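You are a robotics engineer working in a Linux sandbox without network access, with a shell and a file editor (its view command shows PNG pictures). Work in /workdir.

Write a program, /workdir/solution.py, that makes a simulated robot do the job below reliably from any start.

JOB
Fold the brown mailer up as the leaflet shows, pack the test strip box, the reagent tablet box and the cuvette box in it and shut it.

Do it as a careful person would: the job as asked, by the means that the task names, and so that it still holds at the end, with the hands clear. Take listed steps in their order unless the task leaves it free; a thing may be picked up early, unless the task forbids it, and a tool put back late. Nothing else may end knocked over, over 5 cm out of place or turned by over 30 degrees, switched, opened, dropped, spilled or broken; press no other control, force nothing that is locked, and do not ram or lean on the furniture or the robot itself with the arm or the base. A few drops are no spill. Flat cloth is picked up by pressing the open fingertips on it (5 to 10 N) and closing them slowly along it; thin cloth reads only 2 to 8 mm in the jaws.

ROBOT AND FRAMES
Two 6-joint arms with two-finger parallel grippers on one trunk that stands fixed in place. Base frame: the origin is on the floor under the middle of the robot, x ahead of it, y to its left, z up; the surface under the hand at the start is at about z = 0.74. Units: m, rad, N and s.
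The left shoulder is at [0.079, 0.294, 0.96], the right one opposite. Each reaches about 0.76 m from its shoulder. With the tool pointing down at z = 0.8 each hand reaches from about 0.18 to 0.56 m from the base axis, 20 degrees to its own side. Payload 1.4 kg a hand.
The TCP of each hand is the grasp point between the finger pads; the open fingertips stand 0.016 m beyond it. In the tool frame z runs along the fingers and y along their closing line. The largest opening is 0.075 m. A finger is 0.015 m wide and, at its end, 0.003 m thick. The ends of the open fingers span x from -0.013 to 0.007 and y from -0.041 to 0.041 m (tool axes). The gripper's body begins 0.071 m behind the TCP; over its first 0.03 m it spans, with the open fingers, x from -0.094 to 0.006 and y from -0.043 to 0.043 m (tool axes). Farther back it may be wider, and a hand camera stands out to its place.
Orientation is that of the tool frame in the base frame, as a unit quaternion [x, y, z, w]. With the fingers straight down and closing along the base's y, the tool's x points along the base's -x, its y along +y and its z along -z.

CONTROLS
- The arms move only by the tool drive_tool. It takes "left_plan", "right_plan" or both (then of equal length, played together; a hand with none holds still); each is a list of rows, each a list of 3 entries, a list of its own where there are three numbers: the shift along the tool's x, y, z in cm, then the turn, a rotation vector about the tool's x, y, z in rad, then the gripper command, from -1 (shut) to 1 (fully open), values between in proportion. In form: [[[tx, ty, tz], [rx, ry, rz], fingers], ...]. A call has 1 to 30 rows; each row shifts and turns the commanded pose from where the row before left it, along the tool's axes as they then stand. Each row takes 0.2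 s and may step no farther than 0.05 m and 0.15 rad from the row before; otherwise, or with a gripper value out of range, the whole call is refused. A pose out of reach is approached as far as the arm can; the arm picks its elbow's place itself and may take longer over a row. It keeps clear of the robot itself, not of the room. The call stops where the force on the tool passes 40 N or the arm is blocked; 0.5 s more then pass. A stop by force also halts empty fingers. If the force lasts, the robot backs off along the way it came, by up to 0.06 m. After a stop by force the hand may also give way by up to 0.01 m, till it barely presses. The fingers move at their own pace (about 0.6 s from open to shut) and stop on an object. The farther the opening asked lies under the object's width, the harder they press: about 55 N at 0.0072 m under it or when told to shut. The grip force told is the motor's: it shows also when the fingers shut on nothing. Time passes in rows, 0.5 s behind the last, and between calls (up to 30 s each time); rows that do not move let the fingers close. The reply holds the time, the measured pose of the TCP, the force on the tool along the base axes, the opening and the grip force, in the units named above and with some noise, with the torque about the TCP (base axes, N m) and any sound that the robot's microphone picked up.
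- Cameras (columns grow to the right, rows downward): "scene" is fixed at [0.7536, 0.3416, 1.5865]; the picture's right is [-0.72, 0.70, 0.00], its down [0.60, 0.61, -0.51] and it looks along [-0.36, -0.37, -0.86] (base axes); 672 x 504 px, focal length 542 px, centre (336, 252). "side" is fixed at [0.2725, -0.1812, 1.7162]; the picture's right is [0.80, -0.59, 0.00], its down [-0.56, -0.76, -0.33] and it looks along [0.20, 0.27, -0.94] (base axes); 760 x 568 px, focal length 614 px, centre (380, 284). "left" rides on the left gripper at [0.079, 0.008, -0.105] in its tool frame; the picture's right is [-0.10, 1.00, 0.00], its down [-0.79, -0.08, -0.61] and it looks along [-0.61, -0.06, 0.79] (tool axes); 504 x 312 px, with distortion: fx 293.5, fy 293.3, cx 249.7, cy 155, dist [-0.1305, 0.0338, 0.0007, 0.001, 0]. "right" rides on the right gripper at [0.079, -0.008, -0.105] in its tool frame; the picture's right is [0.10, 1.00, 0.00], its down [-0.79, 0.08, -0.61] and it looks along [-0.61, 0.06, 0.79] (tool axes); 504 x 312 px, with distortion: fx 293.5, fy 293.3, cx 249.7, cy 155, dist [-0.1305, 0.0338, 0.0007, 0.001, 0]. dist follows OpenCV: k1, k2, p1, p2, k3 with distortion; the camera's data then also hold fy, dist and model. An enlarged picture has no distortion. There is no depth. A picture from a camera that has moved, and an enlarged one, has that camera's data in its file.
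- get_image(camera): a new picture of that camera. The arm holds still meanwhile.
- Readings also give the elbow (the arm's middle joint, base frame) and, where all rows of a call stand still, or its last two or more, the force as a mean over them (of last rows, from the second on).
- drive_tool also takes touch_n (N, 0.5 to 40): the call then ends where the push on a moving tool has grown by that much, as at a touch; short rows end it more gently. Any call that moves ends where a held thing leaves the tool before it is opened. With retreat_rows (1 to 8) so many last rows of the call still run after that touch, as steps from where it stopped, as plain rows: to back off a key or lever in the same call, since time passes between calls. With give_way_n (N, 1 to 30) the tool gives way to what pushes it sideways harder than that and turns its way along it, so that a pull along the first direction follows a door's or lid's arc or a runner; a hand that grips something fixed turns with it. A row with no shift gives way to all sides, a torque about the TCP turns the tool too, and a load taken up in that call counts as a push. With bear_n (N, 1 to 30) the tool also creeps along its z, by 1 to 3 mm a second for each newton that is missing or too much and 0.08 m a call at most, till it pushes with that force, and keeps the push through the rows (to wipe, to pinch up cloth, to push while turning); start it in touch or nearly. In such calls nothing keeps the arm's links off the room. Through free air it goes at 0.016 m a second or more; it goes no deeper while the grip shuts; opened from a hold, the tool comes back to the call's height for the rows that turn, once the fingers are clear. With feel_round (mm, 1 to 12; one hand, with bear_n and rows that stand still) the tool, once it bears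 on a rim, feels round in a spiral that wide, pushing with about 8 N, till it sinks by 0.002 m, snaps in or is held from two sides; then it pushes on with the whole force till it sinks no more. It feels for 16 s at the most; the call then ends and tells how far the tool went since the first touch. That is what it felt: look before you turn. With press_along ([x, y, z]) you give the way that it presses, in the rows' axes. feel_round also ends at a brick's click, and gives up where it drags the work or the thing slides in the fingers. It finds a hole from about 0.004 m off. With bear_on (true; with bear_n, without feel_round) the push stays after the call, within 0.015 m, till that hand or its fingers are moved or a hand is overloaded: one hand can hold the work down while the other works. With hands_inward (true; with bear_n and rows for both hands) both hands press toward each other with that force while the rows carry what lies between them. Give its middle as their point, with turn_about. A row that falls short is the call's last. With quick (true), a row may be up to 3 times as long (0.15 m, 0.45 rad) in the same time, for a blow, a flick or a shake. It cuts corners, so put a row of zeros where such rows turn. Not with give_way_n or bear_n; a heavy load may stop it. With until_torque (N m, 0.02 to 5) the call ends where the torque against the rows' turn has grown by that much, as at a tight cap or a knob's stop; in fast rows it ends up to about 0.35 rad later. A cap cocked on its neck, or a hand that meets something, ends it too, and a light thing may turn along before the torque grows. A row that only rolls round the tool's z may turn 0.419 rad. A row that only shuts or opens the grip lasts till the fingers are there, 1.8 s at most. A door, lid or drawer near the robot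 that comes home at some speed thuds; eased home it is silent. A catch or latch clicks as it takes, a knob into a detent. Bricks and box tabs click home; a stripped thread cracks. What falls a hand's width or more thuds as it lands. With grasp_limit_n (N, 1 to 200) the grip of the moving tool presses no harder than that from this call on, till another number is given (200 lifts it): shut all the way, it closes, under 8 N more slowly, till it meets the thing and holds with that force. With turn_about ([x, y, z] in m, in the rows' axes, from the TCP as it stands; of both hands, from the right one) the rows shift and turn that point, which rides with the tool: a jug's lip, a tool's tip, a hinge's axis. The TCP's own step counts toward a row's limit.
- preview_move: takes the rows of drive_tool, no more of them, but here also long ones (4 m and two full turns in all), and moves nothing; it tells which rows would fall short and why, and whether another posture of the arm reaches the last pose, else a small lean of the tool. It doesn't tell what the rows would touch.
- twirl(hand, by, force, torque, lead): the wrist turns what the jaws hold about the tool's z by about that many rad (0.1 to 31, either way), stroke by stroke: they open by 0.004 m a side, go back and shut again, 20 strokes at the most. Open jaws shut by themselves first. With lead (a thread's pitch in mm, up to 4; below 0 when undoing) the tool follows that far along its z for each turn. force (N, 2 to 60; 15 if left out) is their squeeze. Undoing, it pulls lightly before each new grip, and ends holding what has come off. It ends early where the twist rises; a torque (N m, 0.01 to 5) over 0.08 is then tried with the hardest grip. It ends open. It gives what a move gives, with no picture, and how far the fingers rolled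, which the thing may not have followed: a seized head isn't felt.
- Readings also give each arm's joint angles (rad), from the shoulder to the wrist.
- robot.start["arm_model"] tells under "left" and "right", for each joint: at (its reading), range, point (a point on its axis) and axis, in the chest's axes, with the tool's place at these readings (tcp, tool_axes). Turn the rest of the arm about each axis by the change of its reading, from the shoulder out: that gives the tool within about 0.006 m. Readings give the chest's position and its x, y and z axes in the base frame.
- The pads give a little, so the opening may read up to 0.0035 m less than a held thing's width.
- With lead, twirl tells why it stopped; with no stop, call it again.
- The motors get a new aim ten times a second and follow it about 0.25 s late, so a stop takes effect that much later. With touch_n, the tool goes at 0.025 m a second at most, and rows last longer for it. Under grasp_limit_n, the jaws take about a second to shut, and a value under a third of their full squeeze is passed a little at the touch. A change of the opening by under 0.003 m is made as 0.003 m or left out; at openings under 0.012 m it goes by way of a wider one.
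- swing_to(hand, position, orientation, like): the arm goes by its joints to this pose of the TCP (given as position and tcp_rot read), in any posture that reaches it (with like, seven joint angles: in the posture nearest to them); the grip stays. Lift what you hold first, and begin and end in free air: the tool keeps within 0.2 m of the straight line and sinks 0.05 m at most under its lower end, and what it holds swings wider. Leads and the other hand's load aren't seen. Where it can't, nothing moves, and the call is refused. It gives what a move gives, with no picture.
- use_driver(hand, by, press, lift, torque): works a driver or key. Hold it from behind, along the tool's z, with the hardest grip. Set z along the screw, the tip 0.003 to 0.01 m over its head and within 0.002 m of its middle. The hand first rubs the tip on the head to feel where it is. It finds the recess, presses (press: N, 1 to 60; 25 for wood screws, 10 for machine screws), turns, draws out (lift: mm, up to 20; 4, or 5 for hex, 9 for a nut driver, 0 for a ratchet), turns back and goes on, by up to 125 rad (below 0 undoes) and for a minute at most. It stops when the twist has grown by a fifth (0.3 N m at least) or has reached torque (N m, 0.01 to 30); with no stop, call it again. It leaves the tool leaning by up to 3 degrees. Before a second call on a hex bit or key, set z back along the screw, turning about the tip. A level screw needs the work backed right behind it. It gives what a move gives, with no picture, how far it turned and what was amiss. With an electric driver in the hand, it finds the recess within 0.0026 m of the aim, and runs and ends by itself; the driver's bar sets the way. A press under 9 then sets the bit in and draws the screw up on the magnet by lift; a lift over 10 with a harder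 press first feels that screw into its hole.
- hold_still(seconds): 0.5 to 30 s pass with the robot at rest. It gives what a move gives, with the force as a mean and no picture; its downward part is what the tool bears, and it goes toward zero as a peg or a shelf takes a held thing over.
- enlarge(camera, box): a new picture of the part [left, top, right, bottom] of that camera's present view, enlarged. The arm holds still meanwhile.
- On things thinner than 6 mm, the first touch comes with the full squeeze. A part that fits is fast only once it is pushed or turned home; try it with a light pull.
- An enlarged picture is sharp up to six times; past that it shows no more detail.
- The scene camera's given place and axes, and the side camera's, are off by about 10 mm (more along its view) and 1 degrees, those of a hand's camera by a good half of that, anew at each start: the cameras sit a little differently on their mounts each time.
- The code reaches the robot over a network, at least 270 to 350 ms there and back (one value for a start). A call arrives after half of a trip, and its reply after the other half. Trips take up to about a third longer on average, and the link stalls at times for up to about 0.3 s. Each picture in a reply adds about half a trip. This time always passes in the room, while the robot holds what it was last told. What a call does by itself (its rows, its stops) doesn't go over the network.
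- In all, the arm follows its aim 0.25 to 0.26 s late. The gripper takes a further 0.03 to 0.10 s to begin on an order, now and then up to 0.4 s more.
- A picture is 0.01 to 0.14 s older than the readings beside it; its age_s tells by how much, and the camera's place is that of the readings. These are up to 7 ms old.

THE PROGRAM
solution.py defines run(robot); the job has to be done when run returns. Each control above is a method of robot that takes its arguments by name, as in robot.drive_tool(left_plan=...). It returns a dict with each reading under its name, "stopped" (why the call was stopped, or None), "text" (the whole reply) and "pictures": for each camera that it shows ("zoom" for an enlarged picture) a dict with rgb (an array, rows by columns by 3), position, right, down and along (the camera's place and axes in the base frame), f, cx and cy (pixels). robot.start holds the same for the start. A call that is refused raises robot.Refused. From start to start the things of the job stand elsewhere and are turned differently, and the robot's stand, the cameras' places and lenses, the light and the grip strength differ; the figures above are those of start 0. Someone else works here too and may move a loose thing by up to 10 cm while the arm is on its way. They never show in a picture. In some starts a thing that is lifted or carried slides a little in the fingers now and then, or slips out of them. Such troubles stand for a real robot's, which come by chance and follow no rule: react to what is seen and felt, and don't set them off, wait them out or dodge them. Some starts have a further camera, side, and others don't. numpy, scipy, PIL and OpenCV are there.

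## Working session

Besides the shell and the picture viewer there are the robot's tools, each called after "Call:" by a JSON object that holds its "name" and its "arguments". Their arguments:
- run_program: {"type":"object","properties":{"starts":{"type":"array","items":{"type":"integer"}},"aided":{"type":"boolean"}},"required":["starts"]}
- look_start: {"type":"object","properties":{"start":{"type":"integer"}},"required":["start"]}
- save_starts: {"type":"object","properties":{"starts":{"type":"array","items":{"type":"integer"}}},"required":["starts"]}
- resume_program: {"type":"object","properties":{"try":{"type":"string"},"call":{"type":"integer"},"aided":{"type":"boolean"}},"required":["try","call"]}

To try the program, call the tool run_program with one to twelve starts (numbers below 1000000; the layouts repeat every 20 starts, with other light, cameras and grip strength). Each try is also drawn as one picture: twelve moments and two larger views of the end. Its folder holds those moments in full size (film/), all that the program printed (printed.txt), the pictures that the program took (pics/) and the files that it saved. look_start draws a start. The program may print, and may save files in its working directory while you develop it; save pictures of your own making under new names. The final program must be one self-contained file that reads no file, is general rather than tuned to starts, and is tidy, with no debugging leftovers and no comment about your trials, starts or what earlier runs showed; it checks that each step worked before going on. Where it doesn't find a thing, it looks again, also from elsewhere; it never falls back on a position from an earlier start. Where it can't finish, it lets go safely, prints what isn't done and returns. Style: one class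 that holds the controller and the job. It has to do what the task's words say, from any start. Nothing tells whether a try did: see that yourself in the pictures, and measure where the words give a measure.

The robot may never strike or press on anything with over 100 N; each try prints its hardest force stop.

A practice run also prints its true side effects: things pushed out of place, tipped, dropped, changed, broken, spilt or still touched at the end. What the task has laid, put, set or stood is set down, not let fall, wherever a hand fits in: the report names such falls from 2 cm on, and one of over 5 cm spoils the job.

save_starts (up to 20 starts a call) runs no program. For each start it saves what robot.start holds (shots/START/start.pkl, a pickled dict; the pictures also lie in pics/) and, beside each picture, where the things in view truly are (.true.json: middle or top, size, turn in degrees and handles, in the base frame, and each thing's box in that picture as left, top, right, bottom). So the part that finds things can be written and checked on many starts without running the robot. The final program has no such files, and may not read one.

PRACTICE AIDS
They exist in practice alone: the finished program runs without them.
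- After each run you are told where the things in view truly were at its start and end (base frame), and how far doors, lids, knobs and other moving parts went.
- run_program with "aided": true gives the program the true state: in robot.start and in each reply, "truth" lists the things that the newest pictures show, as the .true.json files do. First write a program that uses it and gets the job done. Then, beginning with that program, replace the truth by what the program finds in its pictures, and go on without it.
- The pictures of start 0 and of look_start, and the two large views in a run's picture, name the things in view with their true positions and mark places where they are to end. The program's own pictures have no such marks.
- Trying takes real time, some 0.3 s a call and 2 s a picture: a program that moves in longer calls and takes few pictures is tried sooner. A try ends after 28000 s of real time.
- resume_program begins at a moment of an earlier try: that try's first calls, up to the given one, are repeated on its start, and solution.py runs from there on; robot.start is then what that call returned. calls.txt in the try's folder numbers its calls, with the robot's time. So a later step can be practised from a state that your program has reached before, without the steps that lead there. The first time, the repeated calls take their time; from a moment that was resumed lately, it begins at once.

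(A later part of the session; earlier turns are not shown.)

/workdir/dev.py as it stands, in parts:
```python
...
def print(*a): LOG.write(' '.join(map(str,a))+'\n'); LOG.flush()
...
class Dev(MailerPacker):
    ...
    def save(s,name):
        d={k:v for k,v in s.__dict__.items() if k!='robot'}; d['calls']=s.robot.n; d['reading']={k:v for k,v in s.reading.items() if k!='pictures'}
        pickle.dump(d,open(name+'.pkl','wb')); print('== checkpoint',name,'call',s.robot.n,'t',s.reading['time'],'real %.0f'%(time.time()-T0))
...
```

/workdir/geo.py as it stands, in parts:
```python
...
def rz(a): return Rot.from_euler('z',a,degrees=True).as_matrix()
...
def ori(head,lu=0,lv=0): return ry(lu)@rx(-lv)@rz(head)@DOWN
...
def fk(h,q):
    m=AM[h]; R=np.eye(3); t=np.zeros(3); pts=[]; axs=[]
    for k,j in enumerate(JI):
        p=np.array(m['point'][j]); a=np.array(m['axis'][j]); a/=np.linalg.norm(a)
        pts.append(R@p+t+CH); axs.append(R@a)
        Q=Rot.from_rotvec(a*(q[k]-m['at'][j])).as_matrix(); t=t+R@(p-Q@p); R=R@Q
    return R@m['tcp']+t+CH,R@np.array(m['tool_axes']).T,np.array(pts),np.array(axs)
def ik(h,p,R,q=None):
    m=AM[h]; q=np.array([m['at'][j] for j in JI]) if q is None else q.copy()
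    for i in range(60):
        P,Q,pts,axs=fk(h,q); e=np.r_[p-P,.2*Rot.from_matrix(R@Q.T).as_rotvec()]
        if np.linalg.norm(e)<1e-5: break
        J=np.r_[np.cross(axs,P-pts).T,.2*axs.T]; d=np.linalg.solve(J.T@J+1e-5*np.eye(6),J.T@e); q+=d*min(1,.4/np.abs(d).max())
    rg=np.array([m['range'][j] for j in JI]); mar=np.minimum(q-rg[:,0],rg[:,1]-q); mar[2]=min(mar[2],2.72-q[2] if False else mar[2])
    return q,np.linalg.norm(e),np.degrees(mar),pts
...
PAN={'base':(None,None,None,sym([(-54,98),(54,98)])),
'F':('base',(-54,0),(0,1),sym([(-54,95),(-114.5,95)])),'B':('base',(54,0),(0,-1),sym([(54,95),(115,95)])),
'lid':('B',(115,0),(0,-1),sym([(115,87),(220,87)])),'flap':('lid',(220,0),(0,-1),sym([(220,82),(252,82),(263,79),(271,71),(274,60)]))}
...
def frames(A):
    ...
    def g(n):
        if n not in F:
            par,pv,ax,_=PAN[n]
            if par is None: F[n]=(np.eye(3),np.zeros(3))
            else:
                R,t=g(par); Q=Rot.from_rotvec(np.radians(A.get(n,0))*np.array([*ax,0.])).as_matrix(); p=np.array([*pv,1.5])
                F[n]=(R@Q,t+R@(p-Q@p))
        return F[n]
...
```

View /workdir/v/s.png

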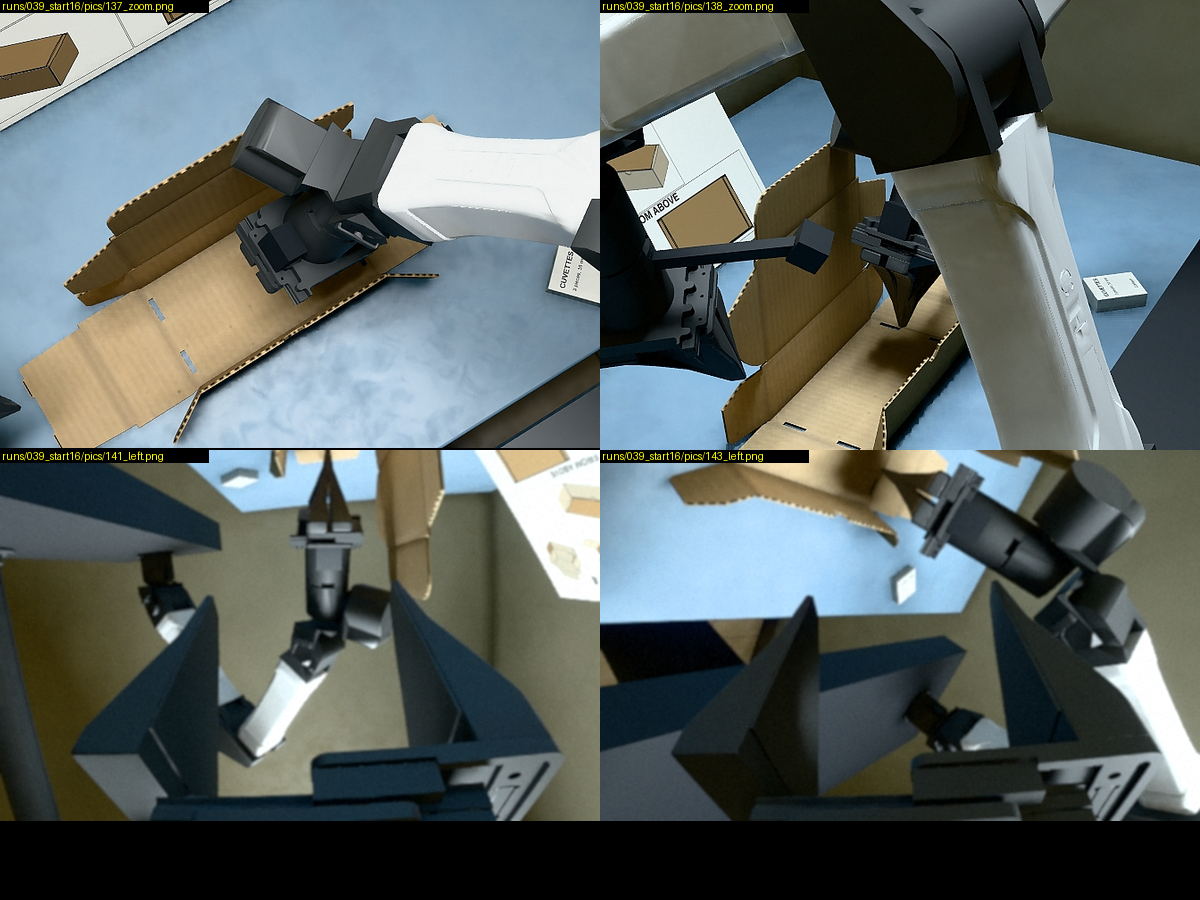

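```bash
cd /workdir; cat > t.py <<'E'
from geo import *
import json
R=ori(90,-5,-25); tip=np.array([-6.7,-48.2,36.5])
M=rz(1.1); o=np.array([.3915,-.0016,.74]); q,e,mar,pts=ik('right',o+M@(tip-16*R[:,2])/1000,M@R); _,_,pts,axs=fk('right',q)
P=(pts-o)@M*1000; ax=axs@M; j=tip+R@[-44,0,-183]
print(q,P,ax,j,'J5 pt along axis',(P[4]-j)@ax[4],'J4',(P[3]-j)@ax[3],np.linalg.norm(P[3]-j),sep='\n')
def ring(c,a,r):
    x=np.cross(a,[.3,.5,.8]);x/=np.linalg.norm(x);y=np.cross(a,x);t=np.linspace(0,6.28,60)[:,None];return c+r*(x*np.cos(t)+y*np.sin(t))
s=np.sign((P[4]-j)@ax[4]); C=np.r_[ring(j+s*ax[4]*38,ax[4],29),ring(j+s*ax[4]*95,ax[4],29),ring(P[3]+ax[3]*30,ax[3],30),ring(P[3]-ax[3]*30,ax[3],30)]
F=frames({'B':86.3,'lid':2.3,'flap':1.3,'F':79}); K=np.concatenate([np.c_[PAN[n][3],np.zeros(len(PAN[n][3]))+1.5]@F[n][0].T+F[n][1] for n in ('flap','F','lid')])
B=(np.array([(x,y,z) for x in(-94,6) for y in(-43,43) for z in(-71,-88)]+[(68,0,-116),(100,0,-116)])-[0,0,16])@R.T+tip
ims=[]
for f in ('137_zoom','141_left'):
  d=json.load(open(f'runs/039_start16/pics/{f}.json')); im=np.array(Image.open(f'runs/039_start16/pics/{f}.png').convert('RGB'))
  if f[0:3]=='141': im=cv2.undistort(im,np.array([[d['f'],0,d['cx']],[0,d['f'],d['cy']],[0,0,1]]),np.array(d['dist']))
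  for X,col in ((C,(255,0,0)),(K,(0,255,0)),(B,(255,255,0))):
    W=(X/1000)@M.T+o-d['position']; z=W@d['along']
    for a,b in zip(W@d['right']/z*d['f']+d['cx'],W@d['down']/z*d['f']+d['cy']): cv2.circle(im,(int(a),int(b)),1 if X is C else 3,col,-1)
  ims.append(cv2.resize(im,(int(im.shape[1]*500/im.shape[0]),500)))
Image.fromarray(np.concatenate(ims,1)).save('v/g.png')
E
python3 t.py
```

```text
[ 0.6  0.5  1.9  0.3  1.3 -1. ]
[[-337.2 -292.   179.1]
 [-320.5 -281.   220. ]
 [-207.4 -206.7  446.6]
 [ -42.1  -98.1  289.9]
 [   8.6  -64.7  232. ]
 [ -20.   -70.4  187.8]]
[[ 0.   0.   1. ]
 [-0.5  0.8  0. ]
 [-0.5  0.8 -0. ]
 [-0.5  0.8 -0. ]
 [-0.8 -0.5 -0.3]
 [ 0.1  0.4 -0.9]]
[-22.8 -85.7 220.2]
J5 pt along axis
-39.49256254773368
J4
0.25198850233489084
73.40131717599172
```

View /workdir/v/g.png

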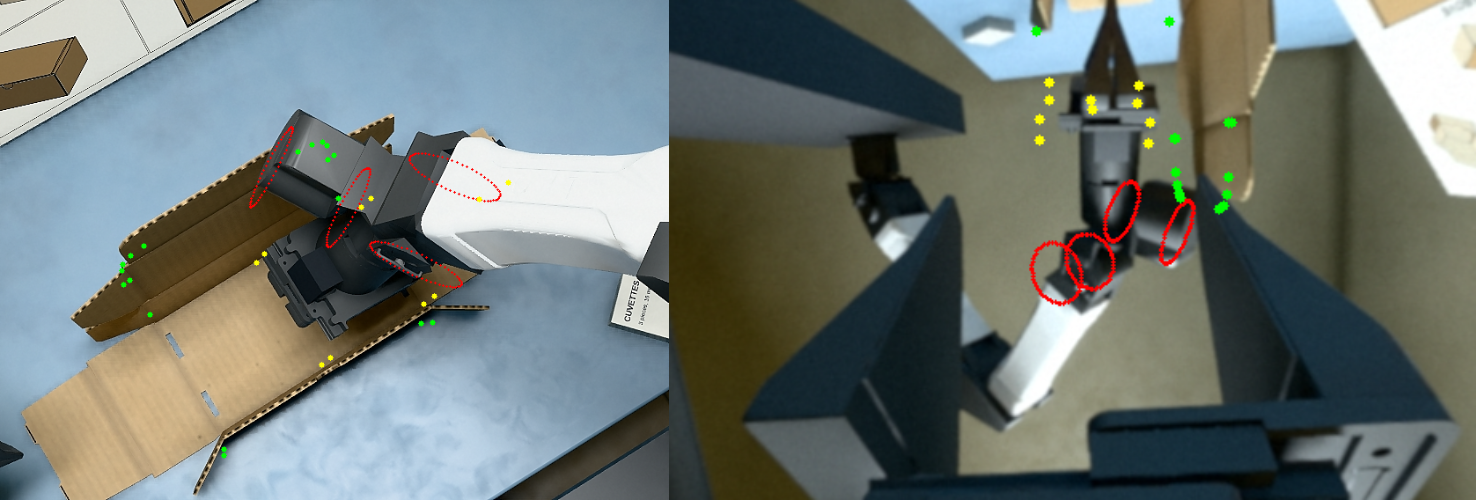

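```bash
cd /workdir; ls; cat build.sh log.sh show.sh; cat p1_geom.py
```

```text
__pycache__
build.sh
cal1.py
cal2.py
cal3.py
cal4.py
cal5.py
cal6.py
dev.py
exp.py
geo.py
k.py
lib0.py
log.sh
montage.py
mos.py
mos2.py
p1_geom.py
p2_vision.py
p3_ctrl.py
p4_job.py
pics
rect.py
rect2.py
runs
shots
show.sh
solution.py
start0
t.py
top.py
v
vis.py
#!/bin/bash
cd /workdir; cat p1_geom.py p2_vision.py p3_ctrl.py p4_job.py dev.py ${1:-exp.py} > solution.py; python3 -m py_compile solution.py
#!/bin/bash
d=${1:-$(ls -d runs/* | sort -V | tail -1)}; echo $d; cat $d/log.txt; cat $d/printed.txt
#!/bin/bash
# show.sh [cols] [width] [run]: montage of the pictures the last run took
d=${3:-$(ls -d runs/* | sort -V | tail -1)}
python3 montage.py v/s.png ${1:-3} ${2:-560} $(ls $d/pics/*.png | grep -v '/000_')
echo $d
"""Folds a roll-end mailer from its flat blank, packs three small boxes in it and shuts it.

Lengths are in mm and angles in degrees. The mailer's own frame has its origin on the table under
the middle of the floor panel, u toward the lid, v to the left and z up.
"""
import cv2
import numpy as np
from scipy.optimize import least_squares
from scipy.spatial.transform import Rotation

HANDS = ('left', 'right')
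SIDE = {'left': 1, 'right': -1}
TABLE = 740.0
CARD = 3.0
TIP = 16.0
OPEN = 75.0
JOINTS = [0, 1, 3, 4, 5, 6]
U, V, Z = np.eye(3)

# An arm's errors: joint offsets, turn and shift of its mount, turn and shift of its camera (rad, mm).
USUAL_ERRORS = np.r_[0, 0.018, 0, 0, 0, 0, 0, -0.0165, 0, 0, 0, -2.5, np.zeros(6)]
ERROR_SPREAD = np.r_[0.015, 0.008, 0.006, 0.06, 0.06, 0.05, 0.006, 0.006, 0.004, 18, 12, 3, [0.008] * 3, [4] * 3]
WRIST_SAG = (7e-5, 6e-5)  # rad per mm that the hand's weight hangs off the two wrist joints
JOINT_STIFFNESS = np.array([300, 400, 250, 17, 15, 11]) * 1000.0  # N mm per rad
FINGER_ENDS = np.array([[5.1, 39.8, 15.5], [5.1, -39.8, 15.5]])  # as the hand's camera sees them


def blank_panels():
    """Name -> (parent, point on the crease, crease axis, outline) for every panel of the blank."""
    def both(half):
        return half + [(u, -v) for u, v in half[::-1]]

    panels = {
        'floor': (None, None, None, both([(-54, 98), (54, 98)])),
        'front': ('floor', (-54, 0), V, both([(-54, 95), (-114.5, 95)])),
        'back': ('floor', (54, 0), -V, both([(54, 95), (115, 95)])),
        'lid': ('back', (115, 0), -V, both([(115, 87), (220, 87)])),
        'flap': ('lid', (220, 0), -V, both([(220, 82), (253, 82), (263, 79), (271, 71), (273.7, 61)]))}
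    ear = [(57, 95), (57.3, 140.5), (61, 144), (97.5, 144), (112.5, 120), (112.5, 95)]
    for hand, k in SIDE.items():
        for name, parent, crease, outline in (
                ('front ear', 'front', 95, [(-u, v) for u, v in ear]),
                ('back ear', 'back', 95, ear),
                ('outer', 'floor', 98.3, [(-55, 98.3), (-55, 159.4), (55, 159.4), (55, 98.3)]),
                ('top', hand + ' outer', 159.4, [(-51.5, 159.4), (-51.5, 166), (51.5, 166), (51.5, 159.4)]),
                ('inner', hand + ' top', 166, [(-51.5, 166), (-47.7, 224.5), (47.7, 224.5), (51.5, 166)]),
                ('front tab', hand + ' inner', 224.5, [(-38.5, 224.5), (-36.5, 228), (-20.5, 228), (-18, 224.5)]),
                ('back tab', hand + ' inner', 224.5, [(38.5, 224.5), (36.5, 228), (20.5, 228), (18, 224.5)]),
                ('wing', 'lid', 87, [(117.5, 87), (121, 102), (129, 114), (143, 127), (162, 138.5),
                                     (195, 138.5), (212, 87)])):
            panels[f'{hand} {name}'] = (parent, (0, k * crease), k * U, [(u, k * v) for u, v in outline])
    return panels


PANELS = blank_panels()


def turn(vector):
    """The rotation matrix of a rotation vector in rad."""
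    return cv2.Rodrigues(np.asarray(vector, float))[0]


def turn_vector(matrix):
    return Rotation.from_matrix(matrix).as_rotvec()


def about(axis, degrees):
    return turn(np.asarray(axis, float) * np.radians(degrees))


def cos_sin(degrees):
    return np.cos(np.radians(degrees)), np.sin(np.radians(degrees))


def attitude(heading, lean_u=0, lean_v=0):
    """A tool orientation: the fingers flare toward heading, and the wrist leans toward u and v."""
    return about(V, lean_u) @ about(U, -lean_v) @ about(Z, heading) @ np.diag([-1.0, 1.0, -1.0])


def frame_of(place):
    """Rotation and origin of a thing that lies on the table at (x, y, yaw)."""
    return about(Z, place[2]), np.array([place[0], place[1], TABLE])


def panel_frames(folds):
    """Rotation and shift of each panel in the mailer's frame, given the angles of the creases."""
    frames = {}
    for name, (parent, point, axis, _) in PANELS.items():
        rot, shift = frames.get(parent, (np.eye(3), np.zeros(3)))
        if parent and folds.get(name):
            bend, pivot = about(axis, folds[name]), np.array([*point, CARD / 2])
            rot, shift = rot @ bend, shift + rot @ (pivot - bend @ pivot)
        frames[name] = rot, shift
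    return frames


def chain(arm, joints):
    """TCP, tool axes, joint points and joint axes of the nominal arm at these joint angles."""
    rot, shift, points, axes = np.eye(3), np.zeros(3), [], []
    for point, axis, angle in zip(arm['points'], arm['axes'], joints - arm['at']):
        points.append(rot @ point + shift)
        axes.append(rot @ axis)
        step = turn(axis * angle)
        rot, shift = rot @ step, shift + rot @ (point - step @ point)
    return rot @ arm['tcp'] + shift, rot @ arm['tool'], np.array(points), np.array(axes)


def true_chain(arm, joints, errors):
    """Like chain, with the arm's errors: six joint offsets, then the turn and shift of its mount."""
    tcp, tool, points, axes = chain(arm, joints)
    hand = tcp + tool @ [-35, 0, -85]
    sag = np.zeros(6)
    for j in (3, 4):
        sag[j] = WRIST_SAG[j - 3] * np.cross(hand - points[j], -Z) @ axes[j]
    tcp, tool, points, axes = chain(arm, joints + errors[:6] + sag)
    rot, foot = turn(errors[6:9]), arm['points'][0]
    shift = foot - rot @ foot + errors[9:12]
    return rot @ tcp + shift, rot @ tool, points @ rot.T + shift, axes @ rot.T


def solve_joints(forward, tcp, tool, joints):
    """The joint angles near the given ones at which forward() gives this pose, and the miss in mm."""
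    for _ in range(40):
        at, rot, points, axes = forward(joints)
        miss = np.r_[tcp - at, 200 * turn_vector(tool @ rot.T)]
        if np.linalg.norm(miss) < 0.02:
            break
        slope = np.r_[np.cross(axes, at - points).T, 200 * axes.T]
        step = np.linalg.solve(slope.T @ slope + 10 * np.eye(6), slope.T @ miss)
        joints = joints + step * min(1, 0.4 / np.abs(step).max())
    return joints, np.linalg.norm(miss)


def nominal_arm(model, chest):
    axes = np.array(model['axis'])[JOINTS]
    return {'at': np.array(model['at'])[JOINTS], 'range': np.array(model['range'])[JOINTS],
            'axes': axes / np.linalg.norm(axes, axis=1, keepdims=True),
            'points': (np.array(model['point'])[JOINTS] + chest) * 1000,
            'tcp': (np.array(model['tcp']) + chest) * 1000,
            'tool': Rotation.from_matrix(np.array(model['tool_axes']).T).as_matrix()}
```

```bash
cd /workdir; cat p3_ctrl.py; cat p4_job.py
```

```text
class Trouble(Exception):
    """A step of the job could not be done."""


class MailerPacker:
    """The controller of both arms, and the job."""

    def __init__(self, robot):
        self.robot = robot
        self.reading = robot.start
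        chest = np.array(robot.start['chest position'])
        self.arms = {hand: nominal_arm(robot.start['arm_model'][hand], chest) for hand in HANDS}
        self.errors = {hand: USUAL_ERRORS.copy() for hand in HANDS}
        self.aim = {hand: self.read_pose(hand) for hand in HANDS}
        self.opening = {hand: self.gap(hand) for hand in HANDS}
        self.place = None
        self.folds = {}

    # ---- Where the hands are

    def read_pose(self, hand):
        return (np.array(self.reading[hand + '_position']) * 1000,
                Rotation.from_quat(self.reading[hand + '_tcp_rot']).as_matrix())

    def gap(self, hand):
        return self.reading[hand + '_finger_gap'] * 1000

    def joints(self, hand):
        coarse = np.array(self.reading[hand + '_joint angles'])[JOINTS]
        return solve_joints(lambda q: chain(self.arms[hand], q), *self.read_pose(hand), coarse)[0]

    def pose(self, hand, place=None):
        """Where the middle between the fingertips truly is, and the attitude, in the mailer's frame."""
        tcp, tool = true_chain(self.arms[hand], self.joints(hand), self.errors[hand])[:2]
        rot, origin = frame_of(self.place if place is None else place)
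        return rot.T @ (tcp + TIP * tool[:, 2] - origin), rot.T @ tool

    def force(self, hand):
        return frame_of(self.place)[0].T @ self.reading[hand + '_wrist_force']

    # ---- Moving

    def command_for(self, hand, tip, tool, push, joints, place):
        """The pose to command, and its joints, so that the fingertips stand at tip and exert push."""
        arm, errors = self.arms[hand], self.errors[hand]
        rot, origin = frame_of(place)
        tip, tool = rot @ tip + origin, rot @ tool
        joints = solve_joints(lambda q: true_chain(arm, q, errors), tip - TIP * tool[:, 2], tool, joints)[0]
        points, axes = true_chain(arm, joints, errors)[2:]
        give = (np.cross(axes, tip - points) @ (rot @ push[:3]) + axes @ (rot @ push[3:])) / JOINT_STIFFNESS
        return chain(arm, joints + give)[:2], joints

    def move(self, left=None, right=None, step=45, spin=8, place=None, **options):
        """Drives each hand through its stations, both in step with each other; tells if all went.

        A station is (tip, attitude[, opening[, push]]). step and spin limit a row, in mm and degrees.
        """
        place = self.place if place is None else place
        ways = {hand: [] if way is None else way if isinstance(way, list) else [way]
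                for hand, way in zip(HANDS, (left, right))}
        joints = {hand: self.joints(hand) for hand in HANDS}
        rows, trail = {hand: [] for hand in HANDS}, {hand: [self.aim[hand]] for hand in HANDS}
        for k in range(max(map(len, ways.values()))):
            ends = dict(self.aim)
            for hand in HANDS:
                if k < len(ways[hand]):
                    tip, tool, opening, push = (*ways[hand][k], None, None)[:4]
                    push = np.r_[[] if push is None else push, np.zeros(6)][:6]
                    ends[hand], joints[hand] = self.command_for(hand, np.array(tip, float), tool, push,
                                                                joints[hand], place)
                    self.opening[hand] = self.opening[hand] if opening is None else opening
            shifts = {h: ends[h][0] + TIP * ends[h][1][:, 2] - self.aim[h][0] - TIP * self.aim[h][1][:, 2]
                      for h in HANDS}
            turns = {h: turn_vector(self.aim[h][1].T @ ends[h][1]) for h in HANDS}
            count = int(np.ceil(max(0.5, *(np.linalg.norm(shifts[h]) / step for h in HANDS),
                                    *(np.degrees(np.linalg.norm(turns[h])) / spin for h in HANDS))))
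            for hand in HANDS:
                for _ in range(count):
                    tcp, tool = self.aim[hand]
                    turned = tool @ turn(turns[hand] / count)
                    shift = shifts[hand] / count + TIP * (tool[:, 2] - turned[:, 2])
                    rows[hand].append([(tool.T @ shift / 10).tolist(), (turns[hand] / count).tolist(),
                                       float(np.clip(2 * self.opening[hand] / OPEN - 1, -1, 1))])
                    self.aim[hand] = tcp + shift, turned
                    trail[hand].append(self.aim[hand])
        for k in range(0, len(rows['left']), 30):
            self.reading = self.robot.drive_tool(left_plan=rows['left'][k:k + 30],
                                                 right_plan=rows['right'][k:k + 30], **options)
            if self.reading['stopped'] or 'out of reach' in self.reading['text']:
                for hand in HANDS:
                    if ways[hand] or 'touch_n' not in options:
                        self.aim[hand] = self.read_pose(hand)
                return False
        return True

    # ---- Seeing

    def view_of(self, name, picture):
        """A picture with its camera's true pose and the maps that the fits use."""
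        view = {key: picture[key] for key in ('rgb', 'f', 'fy', 'cx', 'cy', 'dist') if key in picture}
        view['rot'] = Rotation.from_matrix([picture['right'], picture['down'], picture['along']]).as_matrix()
        view['eye'] = np.array(picture['position']) * 1000
        view['brown'] = brownness(view['rgb'])
        view['hidden'] = np.zeros(view['brown'].shape, np.uint8)
        view['depth'] = 900.0
        if name in HANDS:
            tcp, tool = self.read_pose(name)
            view.update(depth=145.0, joints=self.joints(name), gap=self.gap(name),
                        mount=(view['rot'] @ tool, tool.T @ (view['eye'] - tcp)))
            view['rot'], view['eye'] = self.hand_camera(name, view, self.errors[name])
            view['hidden'] = own_fingers(view['rgb']).astype(np.uint8)
            view['brown'][view['hidden'] > 0] = 0
        return view

    def hand_camera(self, hand, view, errors):
        tcp, tool = true_chain(self.arms[hand], view['joints'], errors)[:2]
        return view['mount'][0] @ turn(-errors[12:15]) @ tool.T, tcp + tool @ (view['mount'][1] + errors[15:])

    def look(self, name):
        reply = self.robot.get_image(camera=name)
        self.reading = {**self.reading, **reply}
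        return self.view_of(name, reply['pictures'][name])

    def solve_errors(self, shots):
        """Finds both arms' errors and the blank's place from hand pictures fitted to the flat blank."""
        start = self.place.copy()
        ends = {}
        for hand in HANDS:
            views = [view for name, view, _ in shots if name == hand]
            light = np.percentile([view['rgb'].max(2) for view in views], 70, axis=0).astype(np.float32)
            rot, eye = views[0]['mount']
            ends[hand] = views[0], [fingertip_pixel(light, guess)
                                    for guess in to_pixels(views[0], (FINGER_ENDS - eye) @ rot.T)]

        def state(z):
            return ({hand: USUAL_ERRORS + ERROR_SPREAD * z[18 * k:][:18] for k, hand in enumerate(HANDS)},
                    start + z[36:] * [30, 30, 5])

        def misses(z):
            errors, place = state(z)
            (old_rot, old_origin), (new_rot, new_origin) = frame_of(start), frame_of(place)
            back = old_rot @ new_rot.T
            out = [z]
            for hand, view, weight in shots:
                rot, eye = self.hand_camera(hand, view, errors[hand])
                rot, eye = rot @ back.T, back @ (eye - new_origin) + old_origin
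                out.append(weight @ np.r_[turn_vector(view['rot'] @ rot.T),
                                          view['rot'] @ (eye + view['depth'] * rot[2] - view['eye'])
                                          - view['depth'] * Z])
            for hand, (view, pixels) in ends.items():
                rot, eye = view['mount'][0] @ turn(-errors[hand][12:15]), view['mount'][1] + errors[hand][15:]
                out.append(2 * (to_pixels(view, (FINGER_ENDS - eye) @ rot.T) - pixels).ravel())
            return np.concatenate(out)

        result = least_squares(misses, np.zeros(39), loss='soft_l1', f_scale=2, max_nfev=15)
        self.errors, self.place = state(result.x)
        return result.cost / len(shots)

    def calibrate(self):
        """Looks at the flat blank from several postures to learn where the hands truly are."""
        postures = [(-40, 130, 160, 0, 0, 0), (0, 170, 70, 0, 0, 25), (110, 130, 60, 0, -20, 15),
                    (30, 170, 80, -90, 0, 0), (0, 125, 100, 45, 0, 10), (-50, 125, 70, -20, -12, 0)]
        level = np.array([np.clip(self.place[0], 330, 380), self.place[1], 0])
        shots = []
        for u, v, z, heading, lean_u, lean_v in postures:
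            self.move(**{hand: [([u, k * v, z], attitude(k * heading, lean_u, k * lean_v), OPEN)] * 2
                         for hand, k in SIDE.items()}, place=level)
            for hand in HANDS:
                fit = fit_mailer([self.look(hand)], self.place, {}, [1e-3] * 3, camera_doubt=(4.5, 15), reach=36)
                if fit and fit['count'] > 70:
                    spread = 2 * fit['spread'][3:, 3:] + np.diag([np.radians(0.1) ** 2] * 3 + [0.16] * 3)
                    shots.append((hand, fit['views'][0], np.linalg.cholesky(np.linalg.inv(spread)).T))
        return self.solve_errors(shots), len(shots)

    # ---- The folds

    def drag(self, goal, press=12):
        """Slides the mailer to goal under both hands' fingertips."""
        start, ways = self.place.copy(), {}
        count = int(max(np.linalg.norm((goal - start)[:2]) / 10, abs(goal[2] - start[2]) / 4)) + 1
        for hand, k in SIDE.items():
            def at(place, z):
                return about(Z, place[2]) @ [-10, k * 135, z] + [place[0], place[1], 0]
            tool = about(Z, (start[2] + goal[2]) / 2) @ attitude(k * 60, 0, k * 10)
            pull = at(goal, 0) - at(start, 0)
            push = press * (0.3 * pull / (np.linalg.norm(pull) + 1) - Z)
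            ways[hand] = ([(at(start, z), tool, 0) for z in (50, 8, 3)] + [(at(start, 2), tool, 0, -press * Z)]
                          + [(at(start + (goal - start) * f, 2), tool, 0, push) for f in np.linspace(0, 1, count + 1)]
                          + [(at(goal, 2), tool, 0, -press * Z), (at(goal, 4), tool, 0), (at(goal, 40), tool, 0)])
        return self.move(**ways, place=np.zeros(3))

    def lever_stations(self, panel, edge, outward, heading, width, angles, press, grip=0, share=0.0):
        """Stations of a hand that has one finger on a panel's edge and the other at its crease."""
        stations = []
        for angle in angles:
            rot, shift = panel_frames({**self.folds, panel: angle})[panel]
            tool = rot @ turn(np.cross(Z, outward) * 3 / width) @ attitude(heading)
            across = tool[:, 1] * np.sign(tool[:, 1] @ rot @ outward)
            force = -press * Z
            stations.append((rot @ [*edge, 0] + shift - 1.2 * Z - across * width / 2, tool, grip,
                             np.r_[force, np.cross(across * width * (share - 0.5), force)]))
        return stations
```

```bash
cd /workdir; cat dev.py; cat exp.py
```

```text
# ======== development only
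import pickle, time, os
np.set_printoptions(precision=1,suppress=True,linewidth=200)
LOG=open('log.txt','w');T0=time.time()
def print(*a): LOG.write(' '.join(map(str,a))+'\n'); LOG.flush()
NM={'front wall':'front','back wall':'back','lid':'lid','tuck flap':'flap'}
for _h in HANDS: NM.update({f'{_h} front ear':f'{_h} front ear',f'{_h} back ear':f'{_h} back ear',f'{_h} outer wall':f'{_h} outer',f'{_h} wall top':f'{_h} top',f'{_h} inner wall':f'{_h} inner',f'{_h} lid wing':f'{_h} wing'})
def short(n): return ''.join(w[0] for w in n.split()) if ' ' in n else n
class Spy:
    def __init__(s,robot,n=0): s.r=robot; s.start=robot.start; s.Refused=robot.Refused; s.n=n; s.truth=robot.start.get('truth',[])
    def __getattr__(s,k):
        def f(**kw):
            s.n+=1; r=getattr(s.r,k)(**kw)
            if r.get('truth'): s.truth=r['truth']
            return r
        return f
class Dev(MailerPacker):
    def __init__(s,robot,ck=None):
        if ck:
            d=pickle.load(open('/workdir/runs/'+ck,'rb')); s.__dict__.update(d); s.robot=Spy(robot,d['calls']); s.reading={**s.reading,**robot.start}
        else: super().__init__(Spy(robot))
        s.last=''
    def resync(s,calls):
        s.robot.n=calls; s.aim={h:s.read_pose(h) for h in HANDS}; s.opening={h:s.gap(h) for h in HANDS}; s.sync()
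    def save(s,name):
        d={k:v for k,v in s.__dict__.items() if k!='robot'}; d['calls']=s.robot.n; d['reading']={k:v for k,v in s.reading.items() if k!='pictures'}
        pickle.dump(d,open(name+'.pkl','wb')); print('== checkpoint',name,'call',s.robot.n,'t',s.reading['time'],'real %.0f'%(time.time()-T0))
    def tplace(s):
        for t in s.robot.truth:
            if t['name']=='brown mailer': return np.array([t['centre'][0]*1000,t['centre'][1]*1000,(t['yaw']+90+180)%360-180])
    def tfolds(s): return {NM[t['name'][13:]]:t['now'] for t in s.robot.truth if 'now' in t}
    def sync(s):
        s.place=s.tplace()+s.bias; s.folds.update(s.tfolds())
    def state(s):
        o=''
        for t in s.robot.truth:
            if t['name']=='brown mailer' and s.place is not None:
                d=s.tplace()+getattr(s,'bias',0)-s.place; o+=f"M{(about(Z,-s.place[2])@[d[0],d[1],0])[:2].round()} {d[2]:.0f}deg"+(f" tilt{t['tilt']} z{t['centre'][2]*1000-741.5:.0f}" if t['tilt'] else '')+' '
        return o+' '.join(f'{short(k)}={v:.1f}' for k,v in sorted(s.tfolds().items()) if abs(v)>.7)
    def move(s,left=None,right=None,tag='',**kw):
        ok=super().move(left,right,**kw)
        if tag or not ok or 'sound' in s.reading['text']: s.log(tag,{h:(w[-1] if isinstance(w,list) else w) for h,w in zip(HANDS,(left,right)) if w is not None},kw.get('place'))
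        return ok
    def command_for(s,hand,tip,tool,push,joints,place):
        r=super().command_for(hand,tip,tool,push,joints,place); q=r[1]; rg=s.arms[hand]['range']; m=np.degrees(np.minimum(q-rg[:,0],rg[:,1]-q))
        if m.min()<5 or q[2]<.45: print('   LIMIT',hand,tip,np.degrees(q).round())
        return r
    def log(s,tag='',hands={},place=None):
        o=f"{tag} #{s.robot.n}"
        for h in hands:
            p=s.pose(h,place)[0]; o+=f" | {h[0]} {p}"+(f" e{p-hands[h][0]}" if isinstance(hands,dict) else '')+f" F{s.force(h).round()} g{s.gap(h):.1f}"
        ex=[l for l in s.reading['text'].split('\n') if not (l.startswith(('left_','right_','time','chest','stops so')) or 'joints allow' in l)]
        st=s.state(); print(o,*[e[:130] for e in ex],'\n      '+st if st!=s.last else ''); s.last=st
    def zoom(s,cam='scene',P=(0,0,30),size=300):
        c=s.cams[cam]; rot,o=frame_of(s.place); p=o+rot@P; q=project(c,p)[0]; w=size*c['f']/((p-c['eye'])@c['rot'][2])/2; hh,ww=c['shape']
        s.robot.enlarge(camera=cam,box=[int(max(0,q[0]-w*4/3)),int(max(0,q[1]-w)),int(min(ww,q[0]+w*4/3)),int(min(hh,q[1]+w))])
        st=s.state()
        if st!=s.last: print('      '+st)
        s.last=st
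    def boot(s):
        s.cams={}
        for n in ('scene','side'):
            v=s.view_of(n,s.robot.start['pictures'][n]); v['shape']=v['rgb'].shape[:2]; s.cams[n]={k:v[k] for k in v if k not in('rgb','brown','hidden')}
        s.place=s.tplace(); p=s.place.copy(); print('calib',s.calibrate()); s.bias=s.place-p; print('bias',s.bias)
        for h in HANDS: e=s.errors[h]; print(h,np.degrees(e[:9]),e[9:12],np.degrees(e[12:15]),e[15:])
def pad(p,R,w,d,push=None):
    y=R[:,1]*np.sign(R[:,1]@np.array(d,float)); return (np.array(p,float)-y*w/2,R,w,push)
def ab(pA,R,w,d,P,grip=None,M=(0,0,0)):
    "finger toward d has its pad tip at pA and presses down with P"
    y=R[:,1]*np.sign(R[:,1]@np.array(d,float)); F=np.array([0,0,-P])
    return (np.array(pA,float)-y*w/2,R,w if grip is None else grip,np.r_[F,np.cross(y*w/2,F)+M])
def arc(a,r,v,off=1.5):
    return np.array([-54,v,.3])+about(V,a)@[-r,0,-off]
def holdway(p,R,P=20,w=0,side=(0,0,0)):
    p=np.array([*p[:2],2.])
    return [(p-R[:,2]*50,R,w),(p+6*Z,R,w),(p+Z,R,w),(p,R,w,-P*Z/2),(p,R,w,-P*Z+side)]
def unhold(p,R,w=0):
    p=np.array([*p[:2],2.]); return [(p+2*Z,R,w),(p+10*Z,R,w),(p-R[:,2]*50,R,w)]
def prise(c,h,panel,edge,outward,heading,top,N=26,width=56):
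    edge=np.array(edge,float); kw=dict(panel=panel,outward=outward,heading=heading); o=outward[:2]*2; mv=lambda w,**k:c.move(**{h:w},**k)
    s=c.lever_stations(edge=edge+o,width=width+7,angles=[0],press=0,grip=width+7,**kw)[0]
    mv([(s[0]+[0,0,40],)+s[1:],(s[0]+[0,0,8],)+s[1:]],grasp_limit_n=200)
    mv([(s[0]+[0,0,1.5],)+s[1:]]+c.lever_stations(edge=edge+o,width=width+7,angles=[0],press=32,grip=width+7,share=.2,**kw),step=5,tag='press')
    mv(c.lever_stations(edge=edge,width=width+1,angles=[0]*6,press=32,share=.1,**kw),grasp_limit_n=N,tag='squeeze')
    mv(c.lever_stations(edge=edge,width=width,angles=np.linspace(5,top,7),press=32,**kw),spin=4,tag='rolled')
    c.robot.hold_still(seconds=2)
    mv(c.lever_stations(edge=edge,width=width,angles=[top*.36],press=15,**kw),spin=5)
    s=c.lever_stations(edge=edge+o,width=width+7,angles=[top*.36],press=0,grip=width+7,**kw)[0]
    mv([s]*2+[(s[0]-40*s[1][:,2],)+s[1:]],grasp_limit_n=200,tag='off')
def shove(c,goal,u=53):
    ways={}
    for h,k in SIDE.items():
        at=lambda pl,uu,z: about(Z,pl[2])@[uu,k*65,z]+[pl[0],pl[1],0]
        R=attitude(-k*90,-10,k*35)
        ways[h]=[(at(c.place,25,70),R,0),(at(c.place,25,11),R,0),(at(c.place,u-4,11),R,0)]+[(at(c.place+(goal-c.place)*f,u,11),R,0) for f in (.2,.4,.6,.8,1,1)]+[(at(goal,u-15,15),R,0),(at(goal,u-25,70),R,0)]
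    c.move(**ways,place=np.zeros(3),step=25); c.sync(); print('shoved',c.place,c.state())
def stage2(c):
    HR=attitude(0,0,-30); HP=(0,-150)
    def stick(a,r,lu,lv,over=0,f=0,v=-20,off=0):
        R=attitude(-90,lu,lv)
        rot=about(-V,a); return (np.array([54,v,1.5])+rot@[r,0,-1.5]+over*R[:,2]+(4+off)*R[:,1]*np.sign(R[0,1]),R,0,f*rot[:,2])
    a0=c.folds['back']
    c.move(([0,60,120],attitude(-90,-10,30),0),([-80,-120,130],attitude(45,0,-25),0))
    c.move(([120,20,220],attitude(-90,-35,40),0),([-20,-190,100],HR,0))
    c.move(stick(a0,220,-35,40,-20,off=12),([0,-170,80],HR,0),tag='over')
    c.move([stick(a0,220,-35,40,25,off=12)],holdway(HP,HR),tag='hold')
    c.move([stick(a,220,-32,37,25,1) for a in (a0+3,70,85)],step=20,tag='85')
    c.move([stick(a,r,lu,lv,ov,300/r) for a,r,lu,lv,ov in ((100,220,-15,25,25),(112,195,0,20,0),(125,140,0,20,0),(135,85,0,20,0))],step=15,tag='135')
    for a in (143,147): c.move([stick(a,70,0,20,0,9)],step=5,tag=str(a))
    c.robot.hold_still(seconds=6); c.zoom('side',(0,0,50),400)
    c.move([stick(*s) for s in ((135,85,0,20),(125,140,0,20),(110,195,0,20),(95,220,-20,30,20),(80,220,-30,35,15),(80,220,-30,35,-25))],step=25,tag='off')
    c.move([([60,170,260],attitude(-45,-10,30),0)],unhold(HP,HR),tag='unhold')
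def ear(c,h,which,top=140):
    k=SIDE[h]; name=f'{h} {which} ear'; s=1 if which=='back' else -1
    def st(a,f=0,off=0,z=15,r=38):
        rot,sh=panel_frames({**c.folds,name:a})[name]
        hd,lu,lv=[np.interp(a,[0,45,90,135],y) for y in (([55,65,85,87],[0,0,-8,-25],[32,30,28,26]) if s>0 else ([70,70,70,70],[0,0,0,10],[28,28,28,28]))]
        return (rot@[s*(52.5+z),k*(95+r),-4-off]+sh,attitude(k*hd,lu,k*lv),0,f*rot[:,2])
    mv=lambda w,**kw:c.move(**{h:w},**kw)
    a0=min(c.folds[name],0); p=st(a0,off=10); out=st(a0,off=10,r=75,z=25)
    mv([(out[0]+[0,k*30,50],)+out[1:],out,p,st(a0,1)],step=30,tag='behind '+short(name))
    mv([st(a,2.5) for a in np.arange(a0+10,90,15)],step=12,tag='90')
    mv([st(a,2.5) for a in np.linspace(95,top,4)],step=12,tag='top')
    c.robot.hold_still(seconds=5); c.zoom('side',(0,k*60,30),250)
    e=st(65,off=3)
    mv([st(a) for a in (120,100,80)]+[e,(e[0]+[0,k*50,50],)+e[1:]],step=15,tag='off')
def run(robot):
    c=Dev(robot,'038_start16/walls.pkl'); c.resync(98); print(c.pose('right')[0],c.place,c.joints('right'))
    c.zoom('side',(0,-50,170),350); c.zoom('scene',(0,-50,170),400)
    c.move(([-40,230,200],attitude(-90,0,62),75)); c.look('left')
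    c.move(([-60,130,230],attitude(-135,-20,45),75)); c.look('left')
```

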